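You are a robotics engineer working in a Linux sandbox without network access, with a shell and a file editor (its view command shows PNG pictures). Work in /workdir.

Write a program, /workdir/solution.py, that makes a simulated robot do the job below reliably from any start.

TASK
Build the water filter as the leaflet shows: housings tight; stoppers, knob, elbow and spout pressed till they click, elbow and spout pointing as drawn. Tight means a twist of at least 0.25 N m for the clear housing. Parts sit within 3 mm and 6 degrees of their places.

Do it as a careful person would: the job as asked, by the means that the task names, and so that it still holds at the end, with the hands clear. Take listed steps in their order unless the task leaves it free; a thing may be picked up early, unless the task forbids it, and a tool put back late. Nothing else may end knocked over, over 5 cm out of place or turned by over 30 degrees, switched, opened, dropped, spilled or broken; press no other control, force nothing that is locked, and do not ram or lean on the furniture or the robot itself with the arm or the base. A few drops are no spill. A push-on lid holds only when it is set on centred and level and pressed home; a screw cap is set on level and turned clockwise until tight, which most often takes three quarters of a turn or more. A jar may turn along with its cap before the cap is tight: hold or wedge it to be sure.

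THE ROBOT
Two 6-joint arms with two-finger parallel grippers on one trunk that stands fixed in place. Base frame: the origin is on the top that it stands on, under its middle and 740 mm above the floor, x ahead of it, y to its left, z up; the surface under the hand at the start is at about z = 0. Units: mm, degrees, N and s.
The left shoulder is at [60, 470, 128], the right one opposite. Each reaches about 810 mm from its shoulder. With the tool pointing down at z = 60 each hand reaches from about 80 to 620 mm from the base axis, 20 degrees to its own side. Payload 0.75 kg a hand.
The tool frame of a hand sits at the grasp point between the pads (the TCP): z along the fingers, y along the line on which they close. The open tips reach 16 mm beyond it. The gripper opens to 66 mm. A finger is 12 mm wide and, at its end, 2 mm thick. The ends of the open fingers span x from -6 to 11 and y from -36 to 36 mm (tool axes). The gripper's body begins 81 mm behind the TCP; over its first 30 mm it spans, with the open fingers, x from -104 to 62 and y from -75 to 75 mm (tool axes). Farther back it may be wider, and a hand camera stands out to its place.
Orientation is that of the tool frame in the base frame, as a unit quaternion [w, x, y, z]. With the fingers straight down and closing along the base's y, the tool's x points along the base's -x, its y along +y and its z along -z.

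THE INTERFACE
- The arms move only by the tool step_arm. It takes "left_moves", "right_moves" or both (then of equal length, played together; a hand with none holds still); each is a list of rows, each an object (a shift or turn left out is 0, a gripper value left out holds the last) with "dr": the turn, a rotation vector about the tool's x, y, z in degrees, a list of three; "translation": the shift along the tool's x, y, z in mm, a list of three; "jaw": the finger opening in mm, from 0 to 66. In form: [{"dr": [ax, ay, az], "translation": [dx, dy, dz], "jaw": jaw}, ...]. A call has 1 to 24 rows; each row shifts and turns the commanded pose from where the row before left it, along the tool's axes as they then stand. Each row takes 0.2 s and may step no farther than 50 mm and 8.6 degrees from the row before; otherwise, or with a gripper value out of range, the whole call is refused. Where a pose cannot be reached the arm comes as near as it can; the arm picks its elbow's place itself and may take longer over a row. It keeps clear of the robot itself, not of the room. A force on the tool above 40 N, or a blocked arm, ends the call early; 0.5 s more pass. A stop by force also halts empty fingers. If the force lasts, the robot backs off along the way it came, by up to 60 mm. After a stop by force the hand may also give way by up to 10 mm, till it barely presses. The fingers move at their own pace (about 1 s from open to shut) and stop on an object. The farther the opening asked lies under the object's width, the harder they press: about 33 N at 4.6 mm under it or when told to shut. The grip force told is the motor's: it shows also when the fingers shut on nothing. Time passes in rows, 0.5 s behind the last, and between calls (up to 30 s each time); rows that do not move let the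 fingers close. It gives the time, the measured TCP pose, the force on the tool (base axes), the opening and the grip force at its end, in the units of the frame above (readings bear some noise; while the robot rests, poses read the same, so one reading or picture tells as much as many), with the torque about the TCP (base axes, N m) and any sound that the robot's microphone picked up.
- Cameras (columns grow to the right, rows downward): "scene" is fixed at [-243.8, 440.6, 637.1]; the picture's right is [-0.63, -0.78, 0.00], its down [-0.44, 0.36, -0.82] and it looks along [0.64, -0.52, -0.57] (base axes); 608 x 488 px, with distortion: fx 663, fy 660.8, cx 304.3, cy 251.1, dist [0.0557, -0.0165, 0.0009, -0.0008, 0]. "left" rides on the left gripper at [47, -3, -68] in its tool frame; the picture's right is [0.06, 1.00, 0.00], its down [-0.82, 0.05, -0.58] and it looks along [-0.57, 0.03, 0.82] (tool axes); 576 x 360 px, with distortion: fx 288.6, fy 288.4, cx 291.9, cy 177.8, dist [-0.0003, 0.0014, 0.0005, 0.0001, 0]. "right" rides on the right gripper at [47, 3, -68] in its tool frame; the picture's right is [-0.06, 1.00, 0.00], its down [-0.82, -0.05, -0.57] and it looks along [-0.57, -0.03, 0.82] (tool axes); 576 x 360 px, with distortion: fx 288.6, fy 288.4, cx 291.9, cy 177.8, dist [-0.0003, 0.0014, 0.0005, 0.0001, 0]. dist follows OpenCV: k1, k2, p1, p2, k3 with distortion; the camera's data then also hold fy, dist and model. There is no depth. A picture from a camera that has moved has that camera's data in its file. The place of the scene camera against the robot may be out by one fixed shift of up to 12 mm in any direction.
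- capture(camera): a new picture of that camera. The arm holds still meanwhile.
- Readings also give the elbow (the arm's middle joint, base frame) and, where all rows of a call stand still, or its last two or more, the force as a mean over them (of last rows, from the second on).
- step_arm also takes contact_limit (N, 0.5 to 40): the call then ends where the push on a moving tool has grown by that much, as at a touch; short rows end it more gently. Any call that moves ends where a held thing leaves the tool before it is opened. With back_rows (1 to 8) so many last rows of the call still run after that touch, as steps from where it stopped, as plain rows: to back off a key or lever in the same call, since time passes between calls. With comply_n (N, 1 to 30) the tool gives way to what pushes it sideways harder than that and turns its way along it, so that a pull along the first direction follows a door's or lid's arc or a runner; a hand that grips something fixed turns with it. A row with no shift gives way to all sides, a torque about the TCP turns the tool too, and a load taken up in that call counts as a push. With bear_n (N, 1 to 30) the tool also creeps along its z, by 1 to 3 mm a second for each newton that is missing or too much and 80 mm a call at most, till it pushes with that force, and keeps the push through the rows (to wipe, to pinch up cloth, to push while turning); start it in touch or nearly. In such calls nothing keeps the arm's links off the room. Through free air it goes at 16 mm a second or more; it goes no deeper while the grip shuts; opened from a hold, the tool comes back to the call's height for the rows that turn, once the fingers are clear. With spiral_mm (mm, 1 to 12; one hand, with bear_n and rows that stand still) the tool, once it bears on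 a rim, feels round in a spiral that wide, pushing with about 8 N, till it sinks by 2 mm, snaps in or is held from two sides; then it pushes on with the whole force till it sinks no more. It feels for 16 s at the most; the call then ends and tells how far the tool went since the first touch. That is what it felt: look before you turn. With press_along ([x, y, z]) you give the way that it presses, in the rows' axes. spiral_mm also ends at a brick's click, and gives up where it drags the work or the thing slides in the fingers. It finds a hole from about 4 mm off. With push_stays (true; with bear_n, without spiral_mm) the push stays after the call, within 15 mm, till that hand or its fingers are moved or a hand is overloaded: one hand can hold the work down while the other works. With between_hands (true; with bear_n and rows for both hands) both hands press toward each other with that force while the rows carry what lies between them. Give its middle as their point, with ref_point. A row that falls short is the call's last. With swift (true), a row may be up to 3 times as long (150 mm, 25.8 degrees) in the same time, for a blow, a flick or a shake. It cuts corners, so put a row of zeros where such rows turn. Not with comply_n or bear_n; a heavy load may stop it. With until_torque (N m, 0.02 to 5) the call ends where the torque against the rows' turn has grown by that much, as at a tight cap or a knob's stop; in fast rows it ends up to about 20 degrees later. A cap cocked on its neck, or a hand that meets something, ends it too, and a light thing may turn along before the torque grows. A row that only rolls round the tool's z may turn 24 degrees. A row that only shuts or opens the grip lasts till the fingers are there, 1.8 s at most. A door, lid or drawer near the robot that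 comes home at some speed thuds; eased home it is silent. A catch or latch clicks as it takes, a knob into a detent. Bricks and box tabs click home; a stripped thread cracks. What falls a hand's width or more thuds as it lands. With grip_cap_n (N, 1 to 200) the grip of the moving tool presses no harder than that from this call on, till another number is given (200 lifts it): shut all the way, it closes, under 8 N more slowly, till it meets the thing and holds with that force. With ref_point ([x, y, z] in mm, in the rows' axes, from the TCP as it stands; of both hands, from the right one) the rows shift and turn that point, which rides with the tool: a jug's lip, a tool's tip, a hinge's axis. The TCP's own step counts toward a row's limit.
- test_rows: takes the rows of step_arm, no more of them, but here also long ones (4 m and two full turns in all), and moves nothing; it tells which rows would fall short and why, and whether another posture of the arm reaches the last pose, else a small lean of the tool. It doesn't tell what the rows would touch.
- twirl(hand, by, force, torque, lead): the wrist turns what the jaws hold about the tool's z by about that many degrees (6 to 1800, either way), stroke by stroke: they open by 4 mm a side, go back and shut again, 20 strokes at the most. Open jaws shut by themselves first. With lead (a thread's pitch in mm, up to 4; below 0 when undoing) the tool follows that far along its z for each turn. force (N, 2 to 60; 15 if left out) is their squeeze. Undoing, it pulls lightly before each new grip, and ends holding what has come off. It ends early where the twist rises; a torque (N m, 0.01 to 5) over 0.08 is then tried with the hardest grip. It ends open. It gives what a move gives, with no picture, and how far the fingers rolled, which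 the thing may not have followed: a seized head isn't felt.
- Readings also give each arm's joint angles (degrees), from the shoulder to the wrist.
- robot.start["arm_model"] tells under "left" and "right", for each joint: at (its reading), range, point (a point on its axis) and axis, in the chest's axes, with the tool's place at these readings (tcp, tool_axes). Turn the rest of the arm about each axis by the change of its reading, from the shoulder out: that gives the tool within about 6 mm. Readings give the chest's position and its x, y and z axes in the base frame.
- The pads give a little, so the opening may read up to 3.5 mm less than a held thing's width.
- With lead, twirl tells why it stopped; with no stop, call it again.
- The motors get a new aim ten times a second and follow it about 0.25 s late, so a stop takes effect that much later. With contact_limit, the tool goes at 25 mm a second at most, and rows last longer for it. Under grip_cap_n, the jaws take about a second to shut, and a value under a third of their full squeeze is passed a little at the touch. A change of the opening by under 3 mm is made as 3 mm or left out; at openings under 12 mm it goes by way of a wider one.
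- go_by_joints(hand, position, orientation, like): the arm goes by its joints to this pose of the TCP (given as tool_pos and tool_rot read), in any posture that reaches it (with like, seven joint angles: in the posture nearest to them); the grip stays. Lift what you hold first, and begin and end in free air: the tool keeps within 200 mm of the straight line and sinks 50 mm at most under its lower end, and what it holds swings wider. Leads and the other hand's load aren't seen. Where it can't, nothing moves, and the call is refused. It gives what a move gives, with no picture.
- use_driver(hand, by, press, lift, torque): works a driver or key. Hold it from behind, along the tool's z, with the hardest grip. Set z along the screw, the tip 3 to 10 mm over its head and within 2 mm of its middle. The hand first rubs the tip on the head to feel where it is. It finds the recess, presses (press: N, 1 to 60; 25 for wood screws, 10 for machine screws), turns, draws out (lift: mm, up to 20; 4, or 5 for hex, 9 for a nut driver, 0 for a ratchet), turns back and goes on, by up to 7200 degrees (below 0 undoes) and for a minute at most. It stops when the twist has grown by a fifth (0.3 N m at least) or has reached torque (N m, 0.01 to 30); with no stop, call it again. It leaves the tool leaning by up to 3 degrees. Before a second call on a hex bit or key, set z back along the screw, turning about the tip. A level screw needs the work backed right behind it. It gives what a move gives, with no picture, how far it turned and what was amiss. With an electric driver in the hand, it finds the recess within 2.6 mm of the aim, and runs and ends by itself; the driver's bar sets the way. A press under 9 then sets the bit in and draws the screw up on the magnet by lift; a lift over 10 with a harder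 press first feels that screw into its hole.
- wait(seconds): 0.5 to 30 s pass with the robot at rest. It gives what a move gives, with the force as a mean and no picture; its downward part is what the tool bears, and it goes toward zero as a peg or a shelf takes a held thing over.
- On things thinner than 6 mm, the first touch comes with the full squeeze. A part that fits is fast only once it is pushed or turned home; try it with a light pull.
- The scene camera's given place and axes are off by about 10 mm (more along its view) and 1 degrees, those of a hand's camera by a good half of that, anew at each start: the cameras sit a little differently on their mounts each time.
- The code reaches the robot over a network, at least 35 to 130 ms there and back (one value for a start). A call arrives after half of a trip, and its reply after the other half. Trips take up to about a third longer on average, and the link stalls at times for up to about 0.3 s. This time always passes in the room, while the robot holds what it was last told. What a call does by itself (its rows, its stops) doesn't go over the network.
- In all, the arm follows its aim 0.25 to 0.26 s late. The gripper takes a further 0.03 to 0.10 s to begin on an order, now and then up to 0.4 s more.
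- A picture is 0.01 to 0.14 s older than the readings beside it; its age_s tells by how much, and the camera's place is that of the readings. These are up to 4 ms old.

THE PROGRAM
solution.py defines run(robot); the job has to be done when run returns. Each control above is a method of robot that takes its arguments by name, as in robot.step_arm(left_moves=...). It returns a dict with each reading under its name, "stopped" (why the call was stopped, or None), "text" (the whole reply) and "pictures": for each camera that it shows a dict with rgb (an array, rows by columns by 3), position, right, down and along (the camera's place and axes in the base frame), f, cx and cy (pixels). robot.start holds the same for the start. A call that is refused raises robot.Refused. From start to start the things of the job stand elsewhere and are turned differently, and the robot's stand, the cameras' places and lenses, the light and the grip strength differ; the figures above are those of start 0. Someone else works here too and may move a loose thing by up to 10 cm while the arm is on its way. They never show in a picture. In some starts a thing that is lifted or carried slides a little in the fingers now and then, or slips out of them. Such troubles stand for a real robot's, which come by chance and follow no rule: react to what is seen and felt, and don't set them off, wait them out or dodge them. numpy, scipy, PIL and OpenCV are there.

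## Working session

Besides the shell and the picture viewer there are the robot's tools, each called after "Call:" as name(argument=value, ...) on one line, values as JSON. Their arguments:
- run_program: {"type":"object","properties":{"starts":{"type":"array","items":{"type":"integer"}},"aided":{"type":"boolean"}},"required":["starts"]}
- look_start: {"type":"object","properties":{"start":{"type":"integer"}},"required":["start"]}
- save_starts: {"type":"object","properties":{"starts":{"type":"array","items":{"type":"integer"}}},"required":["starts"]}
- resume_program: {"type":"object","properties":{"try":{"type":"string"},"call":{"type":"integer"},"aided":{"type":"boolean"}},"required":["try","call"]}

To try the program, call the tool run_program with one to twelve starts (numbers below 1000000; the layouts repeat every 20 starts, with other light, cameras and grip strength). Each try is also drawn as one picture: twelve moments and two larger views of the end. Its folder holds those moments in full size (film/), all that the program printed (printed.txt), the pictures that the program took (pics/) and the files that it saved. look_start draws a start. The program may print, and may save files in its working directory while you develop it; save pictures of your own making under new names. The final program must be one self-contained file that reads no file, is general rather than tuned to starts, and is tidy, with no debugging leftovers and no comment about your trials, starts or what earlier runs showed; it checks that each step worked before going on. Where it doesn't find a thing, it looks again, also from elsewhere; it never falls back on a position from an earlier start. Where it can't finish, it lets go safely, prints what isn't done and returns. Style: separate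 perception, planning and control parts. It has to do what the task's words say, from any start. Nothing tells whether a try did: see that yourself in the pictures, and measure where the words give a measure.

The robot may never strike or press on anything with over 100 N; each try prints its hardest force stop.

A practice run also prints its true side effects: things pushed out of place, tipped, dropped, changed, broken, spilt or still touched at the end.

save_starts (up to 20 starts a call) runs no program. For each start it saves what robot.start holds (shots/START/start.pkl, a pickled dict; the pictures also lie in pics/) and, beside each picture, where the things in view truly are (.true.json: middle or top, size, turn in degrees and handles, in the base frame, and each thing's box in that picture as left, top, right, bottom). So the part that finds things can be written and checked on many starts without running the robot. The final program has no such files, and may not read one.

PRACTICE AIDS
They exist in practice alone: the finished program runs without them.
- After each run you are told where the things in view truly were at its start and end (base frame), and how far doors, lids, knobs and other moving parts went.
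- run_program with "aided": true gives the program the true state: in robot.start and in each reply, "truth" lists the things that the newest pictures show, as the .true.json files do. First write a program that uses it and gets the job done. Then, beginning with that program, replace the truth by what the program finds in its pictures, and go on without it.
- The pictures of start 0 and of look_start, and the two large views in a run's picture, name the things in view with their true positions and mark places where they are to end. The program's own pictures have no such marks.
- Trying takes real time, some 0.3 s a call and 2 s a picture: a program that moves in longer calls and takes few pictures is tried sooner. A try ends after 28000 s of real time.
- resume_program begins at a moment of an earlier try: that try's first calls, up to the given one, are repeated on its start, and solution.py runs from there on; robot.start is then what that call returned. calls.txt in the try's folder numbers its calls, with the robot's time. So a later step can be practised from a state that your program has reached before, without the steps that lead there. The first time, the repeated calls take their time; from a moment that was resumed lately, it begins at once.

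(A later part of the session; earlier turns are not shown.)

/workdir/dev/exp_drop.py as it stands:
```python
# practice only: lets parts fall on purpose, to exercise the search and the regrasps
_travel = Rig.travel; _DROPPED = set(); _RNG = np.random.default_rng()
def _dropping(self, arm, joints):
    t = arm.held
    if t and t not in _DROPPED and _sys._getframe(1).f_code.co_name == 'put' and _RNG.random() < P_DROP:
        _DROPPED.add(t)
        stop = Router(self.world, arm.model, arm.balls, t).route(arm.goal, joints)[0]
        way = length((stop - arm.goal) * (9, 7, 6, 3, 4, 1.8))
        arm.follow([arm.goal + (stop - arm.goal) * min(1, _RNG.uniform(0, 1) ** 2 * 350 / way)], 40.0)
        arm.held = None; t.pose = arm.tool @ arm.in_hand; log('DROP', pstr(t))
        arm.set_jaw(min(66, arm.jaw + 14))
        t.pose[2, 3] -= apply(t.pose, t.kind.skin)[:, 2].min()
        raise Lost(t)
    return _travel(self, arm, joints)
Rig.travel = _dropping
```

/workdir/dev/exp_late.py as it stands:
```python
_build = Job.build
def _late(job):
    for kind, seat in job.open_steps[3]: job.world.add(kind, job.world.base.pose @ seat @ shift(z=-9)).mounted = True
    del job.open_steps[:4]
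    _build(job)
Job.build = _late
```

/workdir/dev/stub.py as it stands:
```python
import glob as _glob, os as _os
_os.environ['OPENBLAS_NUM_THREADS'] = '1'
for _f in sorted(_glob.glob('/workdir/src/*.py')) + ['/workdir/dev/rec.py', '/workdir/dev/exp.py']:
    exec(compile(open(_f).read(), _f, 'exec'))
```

View /workdir/view/a.jpg

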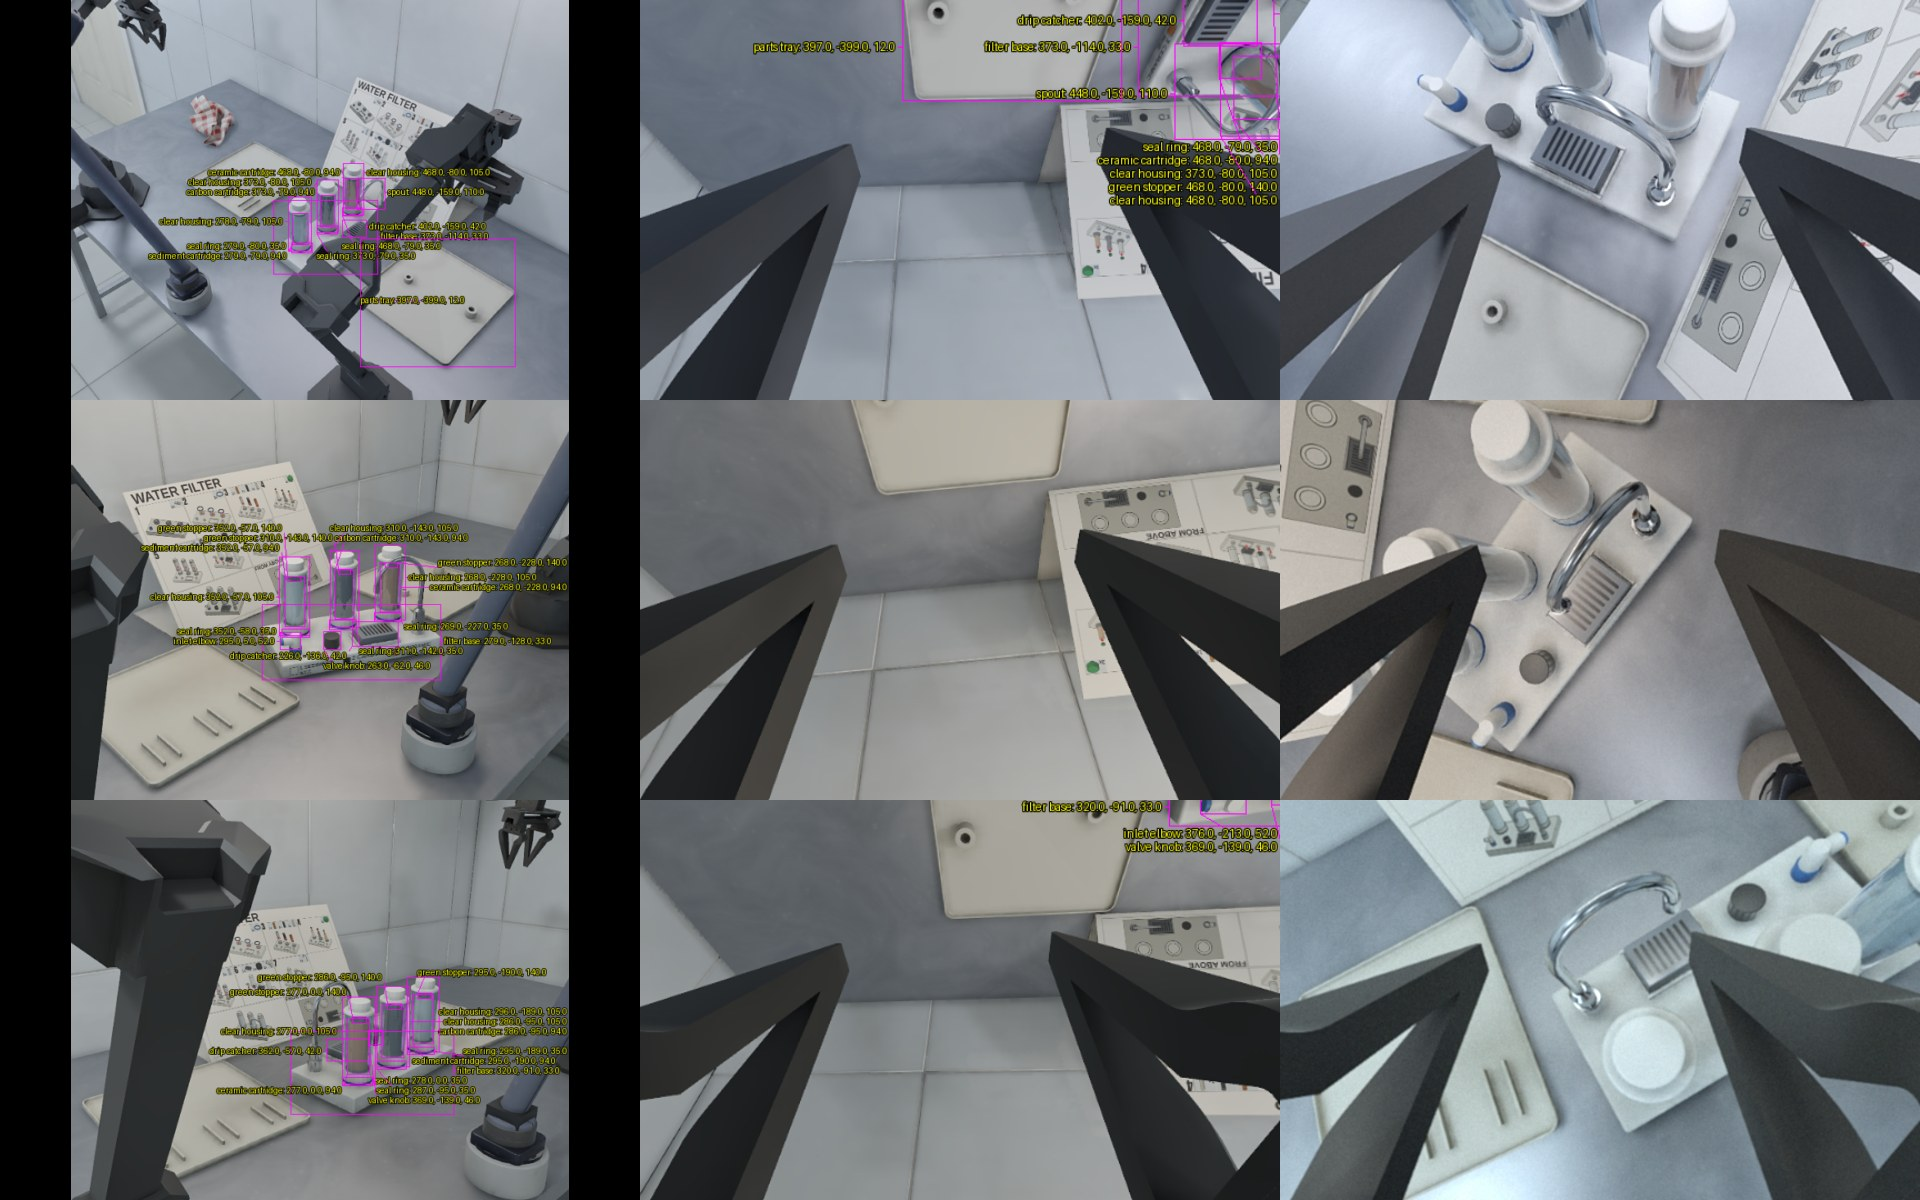

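```bash
cd /workdir
cp dev/stub.py solution.py; (cat dev/exp_late.py dev/exp_drop.py; echo "P_DROP=0.7") > dev/exp.py; cat src/c_parts.py | sed -n 1,159p
```

```text
# =============================================================================
# The kit: the shape of each part about its own foot, and where it belongs.
# =============================================================================

def post(x, y, low, high, radius, shows="abs", **options):
    return Cylinder((x, y, low), (x, y, high), radius, shows, **options)


def ridge(start, end, low, high, radius, shows="s"):
    """A low wall with a rounded top, along x or y."""
    return [Box((*np.subtract(start, radius), low), (*np.add(end, radius), high - radius), "", hides=False),
            Cylinder((*start, high - radius), (*end, high - radius), radius, shows, hides=False)]


def fence(middle, half, low, high, radius, corner=0.0, shows="s"):
    (x0, y0), (x1, y1) = np.subtract(middle, half), np.add(middle, half)
    sides = [((x0 + corner, y), (x1 - corner, y)) for y in (y0, y1)]
    sides += [((x, y0 + corner), (x, y1 - corner)) for x in (x0, x1)]
    return [solid for start, end in sides for solid in ridge(start, end, low, high, radius, shows)]


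def on_axis(*heights):
    return [(0, 0, z) for z in heights]


class Pinch:
    """A way to take a part between the pads, told in a frame on the part.

    The pads meet the frame's z axis, depth beyond the TCP, and reach down to the height tip. They
    close along its y turned by one of the yaws, and the hand may lean about that line. Where they
    don't grip, they close only to the width. Where they steer, a pad on a flat face keeps the part from rolling.
    """

    def __init__(self, width, tip, depth, frame=np.eye(4), yaws=(0,), leans=range(-90, 91, 10), cost=0.0,
                 play=6.0, grips=True, presses=True, steers=False):
        self.width, self.tip, self.depth, self.frame = width, tip, depth, frame
        self.yaws, self.leans, self.cost, self.opening = yaws, leans, cost, width + 2 * play
        self.grips, self.presses, self.steers = grips, presses, steers


class Kind:
    """A sort of thing. Turned about its z by a multiple of symmetry it is the same (0: by any angle).

    Rests are its poses on a level floor and perches those on a rack or neck. Marks are the points where it shows
    each colour, and clarity is the share of its edges that a picture shows. It is held with the force grip and
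    let go at the height drop, or in the pose slant to its seat where the hand needs that to pass the housings.
    """

    def __init__(self, name, solids, symmetry=0, pinches=(), rests=(), perches=(), marks=None, clarity=0.8,
                 clicks=False, grip=200.0, drop=0.0, slant=np.eye(4)):
        self.name, self.solids, self.symmetry = name, solids, symmetry
        self.pinches, self.clicks, self.grip, self.drop, self.slant = pinches, clicks, grip, drop, slant
        self.rests, self.perches = list(rests), list(perches)
        self.marks, self.clarity = marks or {"any": on_axis(0)}, clarity
        self.skin = np.vstack([solid.skin() for solid in solids])
        self.bounds = Box(self.skin.min(0) - 5, self.skin.max(0) + 5)
        self.twins = np.array([turn(z=angle) for angle in range(0, 360, symmetry or 15)])


TRAY_TOP = 4.0
TRAY_HALF = np.array([138.5, 128.5])
BASE_HALF = np.array([150.0, 75.0])
DECK = 32.0
NECK_TOP = 48.0
NECKS = [(-95.0, 35.0), (0.0, 35.0), (95.0, 35.0)]
INLET, VALVE, FRAME, OUTLET = [(x, -44.0) for x in (-118.0, -52.0, 30.0, 118.0)]
RING_RACKS = [(-82.0, y, 10.8) for y in (-84.0, 0.0, 84.0)]
ELBOW_RACK, SPOUT_RACK = (-5.0, 70.0, 5.0), (12.0, -91.0, 7.0)

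STANDING = np.eye(4)
TRAY_SOLIDS = [Box((-140, -130, -9), (140, 130, 2), "", hides=False)] + fence((0, 0), TRAY_HALF, 0, 11.5, 1.6, 8)
SPOUT_LINE = ([(0.0, 0.0, z) for z in np.arange(44.0, 104.0, 3.0)]
              + [(44 - 44 * np.cos(a), 0.0, 104 + 44 * np.sin(a)) for a in np.linspace(0, np.pi, 47)]
              + [(88.0, 0.0, 101.0), (88.0, 0.0, 98.0)])

BASE = Kind(
    "base", [Box((*-BASE_HALF, 2), (*BASE_HALF, DECK), "tu", soft=3.0)]
    + [post(*neck, DECK, NECK_TOP, 21, soft=1.9) for neck in NECKS]
    + [post(*neck, NECK_TOP, 65, 5, "bs", soft=2.5) for neck in NECKS]
    + [post(*INLET, DECK, 44.5, 11, "absB", bore=5), post(*VALVE, DECK, 36.3, 12.1),
       post(*VALVE, 36.3, 47, 3.5, ""), post(*OUTLET, DECK, 50.5, 13, "bB", bore=6.6)]
    + fence(FRAME, (38.2, 26.2), DECK, 38, 1.8, shows=""), 360, rests=[STANDING])
LEFT_TRAY = Kind(
    "left tray", TRAY_SOLIDS + [solid for x, y, z in RING_RACKS for side in (-12, 12)
                                for solid in ridge((x - 30, y + side), (x + 30, y + side), 2, z, 2)],
    360, rests=[STANDING], clarity=0.62)
RIGHT_TRAY = Kind(
    "right tray", TRAY_SOLIDS + [post(*ELBOW_RACK[:2], TRAY_TOP, 18, 11, "absB", bore=5),
                                 post(*SPOUT_RACK[:2], TRAY_TOP, 22, 12, "abs")],
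    360, rests=[STANDING], clarity=0.62)
RING = Kind(
    "ring", [post(0, 0, 0.4, 4.6, 26, "absAB", bore=21.5, is_open=True)],
    pinches=[Pinch(52, 0.3, 13, leans=(-10, 0, 10), cost=1.0), Pinch(52, -2.5, 12, leans=range(-50, 51, 10))],
    rests=[STANDING], perches=[shift(z=NECK_TOP - DECK)],
    marks={"blue": [apply(turn(z=angle), (23.7, 0, 2.5)) for angle in range(0, 360, 45)]}, grip=16.0, drop=7.0)
CARTRIDGES = [Kind(
    colour + " cartridge", [post(0, 0, 0, 5, 16.9, "as"), post(0, 0, 5, 89.4, 16.3, "absB", bore=6.5)],
    pinches=[Pinch(33, 52, 8)], rests=[STANDING, shift(z=16.6) @ turn(y=90)],
    marks={colour: on_axis(15, 30, 45, 60)}, clarity=clarity)
    for colour, clarity in (("white", 0.64), ("black", 0.72), ("orange", 0.75))]
STOPPER = Kind(
    "stopper", [post(0, 0, 0, 8, 4.8, "as"), post(0, 0, 8, 17.9, 11.9, "abs", soft=1.0)],
    pinches=[Pinch(23.5, 10.5, 12),
             Pinch(23.5, 1, 12, shift(z=17.9) @ turn(y=180), leans=range(-60, 61, 10), cost=1.0, presses=False)],
    rests=[STANDING, shift(z=11.9) @ turn(y=90), shift(z=3.2) @ turn(y=44), shift(z=17.9) @ turn(y=180)],
    marks={"green": grid_of((-5, 5), (-5, 5), [13])}, clicks=True)
HOUSING = Kind(
    "housing", [post(0, 0, 0, 14, 25.9, "as"), post(0, 0, 14, 116.5, 24.2, "as"),
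                post(0, 0, 116.5, 120.3, 25.7), post(0, 0, 120.3, 136, 17.8)],
    pinches=[Pinch(50.5, 92, 8, play=5.0)], rests=[STANDING, shift(z=25.8) @ turn(y=90)],
    marks={"white": grid_of((-8, 8), (-8, 8), [130])}, clarity=0.58)
CATCHER = Kind(
    "drip catcher", [Box((-35.2, -23.2, 0), (35.2, 23.2, 20.2), soft=2.0),
                     Lines([((x, -13, 20.3), (x, 13, 20.3)) for x in (-21.1, -14.05, 0, 14.05, 21.1)])], 180,
    pinches=[Pinch(46, 9, 10, shift(x), leans=range(-50, 51, 10), cost=abs(x) / 20) for x in (0, -10, 8, -20, 15)],
    rests=[STANDING], marks={"grey": grid_of((-24, 0, 24), (-12, 12), [10])}, clarity=0.68,
    slant=shift(z=3) @ turn(x=8))
KNOB = Kind(
    "knob", [post(0, 0, 0, 17.6, 14.7, glossy=True)],
    pinches=[Pinch(29.5, 4, 10)], rests=[STANDING, shift(z=14.8) @ turn(y=90)],
    marks={"grey": grid_of((-6, 6), (-6, 6), [9])}, clicks=True)
ELBOW = Kind(
    "elbow", [post(0, 0, 0, 13, 4.5, "as"), post(0, 0, 13, 36, 9, soft=1.5),
              Cylinder((0, 0, 26.5), (22, 0, 26.5), 7.5, "bs"), Cylinder((22, 0, 26.5), (26, 0, 26.5), 6.3)], 360,
    pinches=[Pinch(18, 18, 9, yaws=(0, 180), leans=range(-50, 51, 5)),
             Pinch(35, 21, 11.5, shift(8.5), (90, 270), cost=0.3, play=4.5, steers=True),
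             Pinch(18, 28, 13, yaws=(-15, 15, 165, 195), leans=range(-50, 51, 5), cost=1.5),
             Pinch(15, 21, 10, shift(17), (0, 180), range(-20, 21, 5), cost=1.5, presses=False),
             Pinch(35, 5.5, 11.5, shift(8.5, 0, 36) @ turn(x=180), (90, 270), cost=3.0, play=4.5, presses=False)]
    + [Pinch(width, -5, 10, shift(x, 0, z) @ turn(x=side), (0, 180), (-20, 0, 20), cost=0.5, play=4.5, presses=False)
       for width, x, z in ((15, 20, 26.5), (36, 0, 18)) for side in (-90, 90)],
    rests=[shift(z=9) @ turn(x=90), shift(z=9) @ turn(x=-90), shift(z=37.9) @ turn(y=167)], perches=[shift(z=1)],
    marks={"blue": [(24.5, 0, 26.5)], "white": on_axis(17, 24, 31) + [(12, 0, 26.5)]}, clarity=0.6, clicks=True)
SPOUT = Kind(
    "spout", [post(0, 0, 0, 17, 6, "as"), post(0, 0, 17, 42.3, 10), Pipe(SPOUT_LINE, 4.5),
              post(88, 0, 87, 97, 5.5, "s")], 360,
    pinches=[Pinch(9, tip, 9, yaws=yaws, leans=range(0, 71, 10), cost=cost + poor_sight, presses=not cost)
             for tip, cost in ((46, 0.0), (64, 4.0))
             for yaws, poor_sight in ((range(-110, 111, 10), 0.0), (range(120, 241, 20), 1.5))]
    + [Pinch(20, 24, 9, yaws=range(0, 360, 30), cost=4.0, presses=False)],
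    rests=[shift(z=8) @ turn(x=92), shift(z=8) @ turn(x=-92)], perches=[shift(z=1)],
    marks={"any": SPOUT_LINE[::12]}, clarity=0.56, clicks=True)
ARCH_PINCHES = [Pinch(9, -8, 8, shift(44, 0, 104) @ turn(y=30) @ shift(z=44) @ turn(x=side), (0, 180),
                      range(-70, 71, 10), cost=abs(side) / 30, play=10.0, presses=False) for side in range(-40, 41, 20)]

# The leaflet, step by step: kinds of parts and their seats in the frame of the base.
STEPS = [[(RING, shift(*neck, DECK)) for neck in NECKS],
         [(kind, shift(*neck, 48.7)) for kind, neck in zip(CARTRIDGES, NECKS)],
         [(STOPPER, shift(*neck, 131.3)) for neck in NECKS],
         [(HOUSING, shift(*neck, 46.0)) for neck in NECKS],
         [(CATCHER, shift(*FRAME, DECK)), (KNOB, shift(*VALVE, 37.6)), (ELBOW, shift(*INLET, 32.5) @ turn(z=180))],
         [(SPOUT, shift(*OUTLET, 34.3) @ turn(z=180))]]
PARTS = [kind for step in STEPS for kind, _ in step]
THREAD_PITCH, THREAD_LENGTH = 3.0, 9.3
TRAYS = [LEFT_TRAY, RIGHT_TRAY]
RACKS = {RING: (LEFT_TRAY, RING_RACKS), ELBOW: (RIGHT_TRAY, [ELBOW_RACK]), SPOUT: (RIGHT_TRAY, [SPOUT_RACK])}
SPARE_RACKS = {ELBOW: (BASE, [(*OUTLET, 37.0)]), SPOUT: (BASE, [(*OUTLET, 38.0)])}
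```

Call:
run_program(starts=[300,301,308,310,314,320], aided=true)

```text
start 300: the program ran to its end; ended at 918 s after 501 calls; force stops 0; side effects: none; picture: runs/062_start300/film.png
truly, at the start (base frame, mm): filter base middle [365.0, -134.0, 33.0], turned 110.0 degrees; seal ring middle [316.0, 274.0, 14.0], turned -90.0 degrees; sediment cartridge middle [493.0, 106.0, 49.0], turned -90.0 degrees; seal ring middle [316.0, 190.0, 14.0], turned -90.0 degrees; carbon cartridge middle [493.0, 274.0, 49.0], turned -90.0 degrees; seal ring middle [316.0, 106.0, 14.0], turned -90.0 degrees; ceramic cartridge middle [493.0, 190.0, 49.0], turned -90.0 degrees; drip catcher middle [354.0, -493.0, 14.0], turned -111.0 degrees; green stopper middle [413.0, 274.0, 13.0], turned -90.0 degrees; clear housing middle [496.0, -366.0, 72.0], turned -90.0 degrees; green stopper middle [379.0, 174.0, 13.0], turned -43.0 degrees; clear housing middle [496.0, -450.0, 72.0], turned -90.0 degrees; green stopper middle [402.0, 233.0, 13.0], turned 163.0 degrees; clear housing middle [496.0, -534.0, 72.0], turned -90.0 degrees; inlet elbow middle [384.0, -361.0, 12.0], turned 178.0 degrees; valve knob middle [313.0, -375.0, 13.0], turned -90.0 degrees
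truly, at the end (base frame, mm): filter base middle [365.0, -134.0, 33.0], turned 110.0 degrees; seal ring middle [316.0, 274.0, 14.0], turned -90.0 degrees; sediment cartridge middle [493.0, 106.0, 49.0], turned -90.0 degrees; seal ring middle [316.0, 190.0, 14.0], turned -90.0 degrees; carbon cartridge middle [493.0, 274.0, 49.0], turned -90.0 degrees; seal ring middle [316.0, 106.0, 14.0], turned -90.0 degrees; ceramic cartridge middle [493.0, 190.0, 49.0], turned -90.0 degrees; drip catcher middle [397.0, -91.0, 42.0], turned 110.0 degrees; green stopper middle [413.0, 274.0, 13.0], turned -90.0 degrees; clear housing middle [495.0, -365.0, 72.0], turned -90.0 degrees; green stopper middle [379.0, 174.0, 13.0], turned -43.0 degrees; clear housing middle [495.0, -449.0, 72.0], turned -90.0 degrees; green stopper middle [402.0, 233.0, 13.0], turned 163.0 degrees; clear housing middle [495.0, -533.0, 72.0], turned -90.0 degrees; inlet elbow middle [449.0, -238.0, 52.0], turned 109.0 degrees; valve knob middle [424.0, -168.0, 46.0], turned -70.0 degrees

start 301: the program ran to its end; ended at 1863 s after 851 calls; force stops 0; side effects: none; picture: runs/062_start301/film.png
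truly, at the start (base frame, mm): filter base middle [269.0, -112.0, 33.0], turned 153.0 degrees; seal ring middle [259.0, 275.0, 14.0], turned -90.0 degrees; sediment cartridge middle [435.0, 106.0, 49.0], turned -90.0 degrees; seal ring middle [258.0, 191.0, 14.0], turned -90.0 degrees; carbon cartridge middle [436.0, 274.0, 49.0], turned -90.0 degrees; seal ring middle [258.0, 107.0, 14.0], turned -90.0 degrees; ceramic cartridge middle [435.0, 190.0, 49.0], turned -90.0 degrees; drip catcher middle [258.0, -471.0, 14.0], turned -170.0 degrees; green stopper middle [356.0, 275.0, 13.0], turned -90.0 degrees; clear housing middle [443.0, -363.0, 72.0], turned -90.0 degrees; green stopper middle [375.0, 224.0, 13.0], turned 143.0 degrees; clear housing middle [443.0, -447.0, 72.0], turned -90.0 degrees; green stopper middle [341.0, 146.0, 13.0], turned 38.0 degrees; clear housing middle [442.0, -531.0, 72.0], turned -90.0 degrees; inlet elbow middle [379.0, -332.0, 14.0], turned -55.0 degrees; valve knob middle [294.0, -376.0, 13.0], turned -105.0 degrees
truly, at the end (base frame, mm): filter base middle [269.0, -111.0, 33.0], turned 153.0 degrees; seal ring middle [259.0, 275.0, 14.0], turned -90.0 degrees; sediment cartridge middle [435.0, 106.0, 49.0], turned -90.0 degrees; seal ring middle [258.0, 191.0, 14.0], turned -90.0 degrees; carbon cartridge middle [436.0, 274.0, 49.0], turned -90.0 degrees; seal ring middle [258.0, 107.0, 14.0], turned -90.0 degrees; ceramic cartridge middle [435.0, 190.0, 49.0], turned -90.0 degrees; drip catcher middle [261.0, -59.0, 42.0], turned 153.0 degrees; green stopper middle [356.0, 275.0, 13.0], turned -90.0 degrees; clear housing middle [446.0, -362.0, 72.0], turned -92.0 degrees; green stopper middle [375.0, 224.0, 13.0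], turned 143.0 degrees; clear housing middle [116.0, 162.0, 68.0], turned -167.0 degrees; green stopper middle [341.0, 146.0, 13.0], turned 38.0 degrees; clear housing middle [148.0, 101.0, 68.0], turned 55.0 degrees; inlet elbow middle [401.0, -129.0, 52.0], turned 153.0 degrees; valve knob middle [335.0, -95.0, 46.0], turned -162.0 degrees

start 308: the program ran to its end; ended at 1634 s after 669 calls; force stops 0; side effects: none; picture: runs/062_start308/film.png
truly, at the start (base frame, mm): filter base middle [320.0, -92.0, 33.0], turned 96.0 degrees; seal ring middle [316.0, 324.0, 14.0], turned -90.0 degrees; sediment cartridge middle [493.0, 156.0, 49.0], turned -90.0 degrees; seal ring middle [316.0, 240.0, 14.0], turned -90.0 degrees; carbon cartridge middle [493.0, 324.0, 49.0], turned -90.0 degrees; seal ring middle [316.0, 156.0, 14.0], turned -90.0 degrees; ceramic cartridge middle [493.0, 240.0, 49.0], turned -90.0 degrees; drip catcher middle [321.0, -421.0, 14.0], turned 69.0 degrees; green stopper middle [413.0, 324.0, 13.0], turned -90.0 degrees; clear housing middle [496.0, -316.0, 72.0], turned -90.0 degrees; green stopper middle [429.0, 273.0, 13.0], turned -175.0 degrees; clear housing middle [496.0, -400.0, 72.0], turned -90.0 degrees; green stopper middle [414.0, 119.0, 13.0], turned 113.0 degrees; clear housing middle [496.0, -484.0, 72.0], turned -90.0 degrees; inlet elbow middle [419.0, -305.0, 12.0], turned 77.0 degrees; valve knob middle [374.0, -305.0, 13.0], turned 161.0 degrees
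truly, at the end (base frame, mm): filter base middle [320.0, -92.0, 33.0], turned 96.0 degrees; seal ring middle [316.0, 324.0, 14.0], turned -90.0 degrees; sediment cartridge middle [493.0, 156.0, 49.0], turned -90.0 degrees; seal ring middle [316.0, 240.0, 14.0], turned -90.0 degrees; carbon cartridge middle [493.0, 324.0, 49.0], turned -90.0 degrees; seal ring middle [316.0, 156.0, 14.0], turned -90.0 degrees; ceramic cartridge middle [493.0, 240.0, 49.0], turned -90.0 degrees; drip catcher middle [361.0, -57.0, 42.0], turned -84.0 degrees; green stopper middle [413.0, 324.0, 13.0], turned -90.0 degrees; clear housing middle [495.0, -316.0, 72.0], turned -91.0 degrees; green stopper middle [429.0, 273.0, 13.0], turned -175.0 degrees; clear housing middle [498.0, -397.0, 73.0], turned -93.0 degrees; green stopper middle [414.0, 119.0, 13.0], turned 113.0 degrees; clear housing middle [494.0, -484.0, 72.0], turned -91.0 degrees; inlet elbow middle [375.0, -213.0, 52.0], turned 95.0 degrees; valve knob middle [368.0, -139.0, 46.0], turned 47.0 degrees
Stopped: the spout is lost. Not mounted: spout.

start 310: the program ran to its end; ended at 1602 s after 783 calls; force stops 0; side effects: none; picture: runs/062_start310/film.png
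truly, at the start (base frame, mm): filter base middle [345.0, -45.0, 33.0], turned 150.0 degrees; seal ring middle [301.0, 395.0, 14.0], turned -88.0 degrees; sediment cartridge middle [484.0, 233.0, 49.0], turned -88.0 degrees; seal ring middle [304.0, 311.0, 14.0], turned -88.0 degrees; carbon cartridge middle [478.0, 401.0, 49.0], turned -88.0 degrees; seal ring middle [307.0, 228.0, 14.0], turned -88.0 degrees; ceramic cartridge middle [481.0, 317.0, 49.0], turned -88.0 degrees; drip catcher middle [329.0, -247.0, 14.0], turned -2.0 degrees; green stopper middle [398.0, 399.0, 13.0], turned -88.0 degrees; clear housing middle [496.0, -266.0, 72.0], turned -90.0 degrees; green stopper middle [373.0, 269.0, 13.0], turned 8.0 degrees; clear housing middle [496.0, -350.0, 72.0], turned -90.0 degrees; green stopper middle [416.0, 266.0, 13.0], turned -22.0 degrees; clear housing middle [496.0, -434.0, 72.0], turned -90.0 degrees; inlet elbow middle [434.0, -281.0, 12.0], turned 6.0 degrees; valve knob middle [368.0, -386.0, 13.0], turned 167.0 degrees
truly, at the end (base frame, mm): filter base middle [344.0, -43.0, 33.0], turned 150.0 degrees; seal ring middle [301.0, 395.0, 14.0], turned -88.0 degrees; sediment cartridge middle [484.0, 233.0, 49.0], turned -88.0 degrees; seal ring middle [304.0, 311.0, 14.0], turned -88.0 degrees; carbon cartridge middle [478.0, 401.0, 49.0], turned -88.0 degrees; seal ring middle [307.0, 228.0, 14.0], turned -88.0 degrees; ceramic cartridge middle [481.0, 317.0, 49.0], turned -88.0 degrees; drip catcher middle [339.0, 10.0, 42.0], turned -30.0 degrees; green stopper middle [398.0, 399.0, 13.0], turned -88.0 degrees; clear housing middle [508.0, -198.0, 33.0], turned 30.0 degrees; green stopper middle [373.0, 269.0, 13.0], turned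 8.0 degrees; clear housing middle [123.0, 115.0, 68.0], turned 120.0 degrees; green stopper middle [416.0, 266.0, 13.0], turned -22.0 degrees; clear housing middle [495.0, -436.0, 72.0], turned -90.0 degrees; inlet elbow middle [475.0, -68.0, 52.0], turned 149.0 degrees; valve knob middle [411.0, -31.0, 46.0], turned 153.0 degrees

start 314: the program ran to its end; ended at 970 s after 507 calls; force stops 1, the hardest at 40 N; side effects: none; picture: runs/062_start314/film.png
truly, at the start (base frame, mm): filter base middle [344.0, -196.0, 33.0], turned 91.0 degrees; seal ring middle [316.0, 224.0, 14.0], turned -90.0 degrees; sediment cartridge middle [493.0, 56.0, 49.0], turned -90.0 degrees; seal ring middle [316.0, 140.0, 14.0], turned -90.0 degrees; carbon cartridge middle [493.0, 224.0, 49.0], turned -90.0 degrees; seal ring middle [316.0, 56.0, 14.0], turned -90.0 degrees; ceramic cartridge middle [493.0, 140.0, 49.0], turned -90.0 degrees; drip catcher middle [330.0, -562.0, 14.0], turned 127.0 degrees; green stopper middle [413.0, 224.0, 13.0], turned -90.0 degrees; clear housing middle [496.0, -416.0, 72.0], turned -90.0 degrees; green stopper middle [379.0, 95.0, 13.0], turned 102.0 degrees; clear housing middle [496.0, -500.0, 72.0], turned -90.0 degrees; green stopper middle [446.0, 101.0, 13.0], turned -100.0 degrees; clear housing middle [496.0, -584.0, 72.0], turned -90.0 degrees; inlet elbow middle [301.0, -400.0, 12.0], turned 70.0 degrees; valve knob middle [336.0, -456.0, 13.0], turned -84.0 degrees
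truly, at the end (base frame, mm): filter base middle [344.0, -196.0, 33.0], turned 90.0 degrees; seal ring middle [316.0, 224.0, 14.0], turned -90.0 degrees; sediment cartridge middle [493.0, 56.0, 49.0], turned -90.0 degrees; seal ring middle [316.0, 140.0, 14.0], turned -90.0 degrees; carbon cartridge middle [493.0, 224.0, 49.0], turned -90.0 degrees; seal ring middle [316.0, 56.0, 14.0], turned -90.0 degrees; ceramic cartridge middle [493.0, 140.0, 49.0], turned -90.0 degrees; drip catcher middle [389.0, -165.0, 42.0], turned 90.0 degrees; green stopper middle [413.0, 224.0, 13.0], turned -90.0 degrees; clear housing middle [493.0, -414.0, 72.0], turned -90.0 degrees; green stopper middle [379.0, 95.0, 13.0], turned 102.0 degrees; clear housing middle [493.0, -498.0, 72.0], turned -90.0 degrees; green stopper middle [446.0, 101.0, 13.0], turned -100.0 degrees; clear housing middle [492.0, -582.0, 72.0], turned -90.0 degrees; inlet elbow middle [390.0, -322.0, 52.0], turned 91.0 degrees; valve knob middle [389.0, -248.0, 46.0], turned -89.0 degrees

start 320: the program ran to its end; ended at 1102 s after 576 calls; force stops 0; side effects: none; picture: runs/062_start320/film.png
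truly, at the start (base frame, mm): filter base middle [365.0, -134.0, 33.0], turned 110.0 degrees; seal ring middle [316.0, 274.0, 14.0], turned -90.0 degrees; sediment cartridge middle [493.0, 106.0, 49.0], turned -90.0 degrees; seal ring middle [316.0, 190.0, 14.0], turned -90.0 degrees; carbon cartridge middle [493.0, 274.0, 49.0], turned -90.0 degrees; seal ring middle [316.0, 106.0, 14.0], turned -90.0 degrees; ceramic cartridge middle [493.0, 190.0, 49.0], turned -90.0 degrees; drip catcher middle [354.0, -493.0, 14.0], turned -111.0 degrees; green stopper middle [413.0, 274.0, 13.0], turned -90.0 degrees; clear housing middle [496.0, -366.0, 72.0], turned -90.0 degrees; green stopper middle [379.0, 174.0, 13.0], turned -43.0 degrees; clear housing middle [496.0, -450.0, 72.0], turned -90.0 degrees; green stopper middle [402.0, 233.0, 13.0], turned 163.0 degrees; clear housing middle [496.0, -534.0, 72.0], turned -90.0 degrees; inlet elbow middle [383.0, -362.0, 12.0], turned 178.0 degrees; valve knob middle [313.0, -375.0, 13.0], turned -90.0 degrees
truly, at the end (base frame, mm): filter base middle [365.0, -134.0, 33.0], turned 110.0 degrees; seal ring middle [316.0, 274.0, 14.0], turned -90.0 degrees; sediment cartridge middle [493.0, 106.0, 49.0], turned -90.0 degrees; seal ring middle [316.0, 190.0, 14.0], turned -90.0 degrees; carbon cartridge middle [493.0, 274.0, 49.0], turned -90.0 degrees; seal ring middle [316.0, 106.0, 14.0], turned -90.0 degrees; ceramic cartridge middle [493.0, 190.0, 49.0], turned -90.0 degrees; drip catcher middle [397.0, -90.0, 42.0], turned 110.0 degrees; green stopper middle [413.0, 274.0, 13.0], turned -90.0 degrees; clear housing middle [500.0, -364.0, 72.0], turned -90.0 degrees; green stopper middle [379.0, 174.0, 13.0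], turned -43.0 degrees; clear housing middle [500.0, -448.0, 72.0], turned -90.0 degrees; green stopper middle [402.0, 233.0, 13.0], turned 163.0 degrees; clear housing middle [499.0, -532.0, 72.0], turned -90.0 degrees; inlet elbow middle [449.0, -238.0, 52.0], turned 109.0 degrees; valve knob middle [424.0, -168.0, 46.0], turned -71.0 degrees
```

```bash
cd /workdir; for s in 300 301 308 310 314 320; do echo "== $s snaps $(grep -c 'heard.*snap' runs/062_start$s/log.txt)"; grep "FAILURE\|BLOCKED\|POKE\|SEARCH\|ANEW\|DROP" runs/062_start$s/log.txt | cut -c1-170; done
```

```text
== 300 snaps 3
[59] DROP drip catcher [ 351.9 -495.9   28.3] y69 t1
[60] FAILURE Lost('the drip catcher is not where it was') ['_bring', 'put', '_dropping']
[60] SEARCH drip catcher [ 351.9 -495.9   10.6] y69 t1 TRUE [ 354. -494.   14.] y-111.0 t0
[159] DROP knob [ 315.4 -375.7  133.8] y-150 t0
[160] FAILURE Lost('the knob is not where it was') ['_bring', 'put', '_dropping']
[160] SEARCH knob [ 315.4 -375.7    8.9] y-150 t0 TRUE [ 318. -374.   13.] y-90.0 t0
[247] DROP elbow [ 384.  -361.9   46.1] y178 t90
[248] FAILURE Lost('the elbow is not where it was') ['_bring', 'put', '_dropping']
[248] SEARCH elbow [ 384.  -361.9    9. ] y178 t90 TRUE [ 391. -356.   12.] y173.0 t90
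[477] ANEW [ 2.1  0.1 -0.4 -0.3  0.8  0.1] 8.4
== 301 snaps 3
[52] FAILURE Lost('the drip catcher is not where it was') ['_bring', 'take', '_grip']
[52] SEARCH drip catcher [ 265.3 -471.6   14.1] y-170 t0 TRUE [ 348. -431.   14.] y-170.0 t0
[84] FAILURE NoWay('there is no free path for the arm') ['_bring', 'put', '_dropping', 'route']
[128] FAILURE NoWay('there is no free path for the arm') ['_bring', 'put', '_dropping', 'travel', 'route']
[220] DROP elbow [ 383.3 -333.1   93.9] y-56 t90
[221] FAILURE Lost('the elbow is not where it was') ['_bring', 'put', '_dropping']
[221] SEARCH elbow [ 383.3 -333.1    9.5] y-56 t90 TRUE [ 365. -331.   12.] y-51.0 t90
[358] FAILURE NoWay('there is no free path for the arm') ['_bring', 'take', '_grip', '_stand_off', 'approach', '_dropping', 'travel', 'route']
[377] FAILURE NoWay('there is no free path for the arm') ['_bring', 'put', '_dropping', 'travel', 'route']
[419] FAILURE NoWay('there is no free path for the arm') ['_bring', 'put', '_dropping', 'travel', 'route']
[504] DROP spout [ 367.3 -486.9  237.6] y-92 t4
[505] FAILURE Lost('the spout is not where it was') ['_bring', 'put', '_dropping']
[505] SEARCH spout [ 367.3 -486.9   71.4] y-92 t4 
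[542] DROP housing [ 460.2 -444.3  129. ] y-90 t6
[543] FAILURE Lost('the housing is not where it was') ['_bring', 'put', '_dropping']
[543] SEARCH housing [ 460.2 -444.3   70.4] y-90 t6 TRUE [ 447. -362.   72.] y-91.0 t0
[603] FAILURE Lost('the spout is not where it was') ['_bring', 'take', '_grip']
[603] SEARCH spout [ 355.1 -453.8   16. ] y80 t98 
[644] FAILURE Lost('the housing is not where it was') ['_bring', 'put', '_dropping', 'travel', 'follow', 'drive', 'send']
[644] SEARCH housing [ 437.  -531.4   72.1] y-133 t22 TRUE [ 449. -532.   73.] y-94.0 t1
[685] DROP housing [ 456.4 -533.9   87. ] y-45 t0
[686] FAILURE Lost('the housing is not where it was') ['_bring', 'put', '_dropping']
[686] SEARCH housing [ 456.4 -533.9   68.1] y-45 t0 TRUE [ 449. -534.   72.] y-95.0 t0
== 308 snaps 2
[59] DROP drip catcher [ 319.2 -425.2   29.3] y68 t0
[60] FAILURE Lost('the drip catcher is not where it was') ['_bring', 'put', '_dropping']
[60] SEARCH drip catcher [ 319.2 -425.2   10.4] y68 t0 TRUE [ 321. -421.   14.] y69.0 t0
[121] DROP knob [ 372.4 -308.9   30.7] y-30 t0
[122] FAILURE Lost('the knob is not where it was') ['_bring', 'put', '_dropping']
[122] SEARCH knob [ 372.4 -308.9    8.9] y-30 t0 TRUE [ 373. -305.   13.] y162.0 t0
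[198] FAILURE Lost('the elbow is not where it was') ['_bring', 'take', '_grip']
[198] SEARCH elbow [ 418.2 -310.3   13.4] y75 t88 TRUE [ 441. -327.   12.] y77.0 t90
[270] DROP elbow [ 180.8 -142.8  179.9] y-179 t65
[271] FAILURE Lost('the elbow is not where it was') ['_bring', 'put', '_dropping']
[271] SEARCH elbow [ 180.8 -142.8   12.4] y-179 t65 TRUE [117. -57.  22.] y53.0 t110
[407] DROP spout [ 414.1 -453.5  185.2] y-94 t6
[408] FAILURE Lost('the spout is not where it was') ['_bring', 'put', '_dropping']
[408] SEARCH spout [ 414.1 -453.5   70.1] y-94 t6 
== 310 snaps 3
[58] DROP drip catcher [ 327.7 -248.8  104.5] y-1 t0
[59] FAILURE Lost('the drip catcher is not where it was') ['_bring', 'put', '_dropping']
[59] SEARCH drip catcher [ 327.7 -248.8   10.3] y-1 t0 TRUE [ 329. -248.   14.] y-1.0 t0
[86] FAILURE Lost('the drip catcher is not where it was') ['_bring', 'take', '_grip']
[86] SEARCH drip catcher [ 328.1 -248.7   14.1] y179 t0 TRUE [ 329. -314.   14.] y-4.0 t0
[182] DROP knob [ 343.8 -388.1   94.9] y-0 t0
[183] FAILURE Lost('the knob is not where it was') ['_bring', 'put', '_dropping']
[183] SEARCH knob [ 343.8 -388.1    8.8] y-0 t0 TRUE [ 344. -388.   13.] y169.0 t0
[301] DROP elbow [ 402.  -278.8   91.3] y5 t87
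[302] FAILURE Lost('the elbow is not where it was') ['_bring', 'put', '_dropping']
[302] SEARCH elbow [ 402.  -278.8    8.4] y5 t87 TRUE [ 461. -289.   12.] y164.0 t90
[344] DROP housing [ 481.8 -274.7  251.2] y91 t21
[345] FAILURE Lost('the housing is not where it was') ['_bring', 'put', '_dropping']
[345] SEARCH housing [ 481.8 -274.7   72.3] y91 t21 TRUE [ 496. -350.   72.] y-90.0 t0
[568] POKE True
[598] DROP spout [ 409.4 -391.3  130.2] y-89 t4
[599] FAILURE Lost('the spout is not where it was') ['_bring', 'put', '_dropping']
[599] SEARCH spout [ 409.4 -391.3   71.5] y-89 t4 
[685] FAILURE NoWay('the right arm cannot reach the pose') ['_bring', 'put', '_aim', 'joints_for']
== 314 snaps 3
[62] DROP drip catcher [ 335.2 -561.3   61.3] y-53 t0
[63] FAILURE Lost('the drip catcher is not where it was') ['_bring', 'put', '_dropping']
[63] SEARCH drip catcher [ 335.2 -561.3   10.2] y-53 t0 TRUE [ 328. -560.   14.] y126.0 t0
[117] FAILURE Lost('the knob is not where it was') ['_bring', 'take', '_grip']
[117] SEARCH knob [ 341.8 -456.4   12.8] y180 t0 TRUE [ 302. -505.   13.] y-75.0 t0
[150] DROP knob [ 308.2 -509.9   61.9] y-135 t0
[151] FAILURE Lost('the knob is not where it was') ['_bring', 'put', '_dropping']
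[151] SEARCH knob [ 308.2 -509.9    8.9] y-135 t0 TRUE [ 302. -508.   13.] y-75.0 t0
[239] DROP elbow [ 302.4 -400.7   26.4] y70 t89
[240] FAILURE Lost('the elbow is not where it was') ['_bring', 'put', '_dropping']
[240] SEARCH elbow [ 302.4 -400.7    8.4] y70 t89 TRUE [ 297. -400.   12.] y70.0 t90
[366] DROP spout [ 412.8 -540.3  107.1] y-91 t4
[367] FAILURE Lost('the spout is not where it was') ['_bring', 'put', '_dropping']
[367] SEARCH spout [ 412.8 -540.3   71.2] y-91 t4 
[483] ANEW [ 0.8  0.1 -1.4 -0.3 -0.1 -0.4] 8.4
== 320 snaps 3
[59] DROP drip catcher [ 351.8 -497.5   31.4] y70 t0
[60] FAILURE Lost('the drip catcher is not where it was') ['_bring', 'put', '_dropping']
[60] SEARCH drip catcher [ 351.8 -497.5   10.4] y70 t0 TRUE [ 353. -495.   14.] y-111.0 t0
[289] DROP elbow [356.   -6.1 177.9] y-31 t10
[290] FAILURE Lost('the elbow is not where it was') ['_bring', 'put', '_dropping']
[290] SEARCH elbow [356.   -6.1  18. ] y-31 t10 TRUE [254.   9.   8.] y36.0 t90
[438] DROP spout [ 405.  -494.1  236.7] y-90 t4
[439] FAILURE Lost('the spout is not where it was') ['_bring', 'put', '_dropping']
[439] SEARCH spout [ 405.  -494.1   71.3] y-90 t4 
[552] ANEW [ 1.8  0.  -2.1  0.2  0.3 -0.2] 8.3
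```

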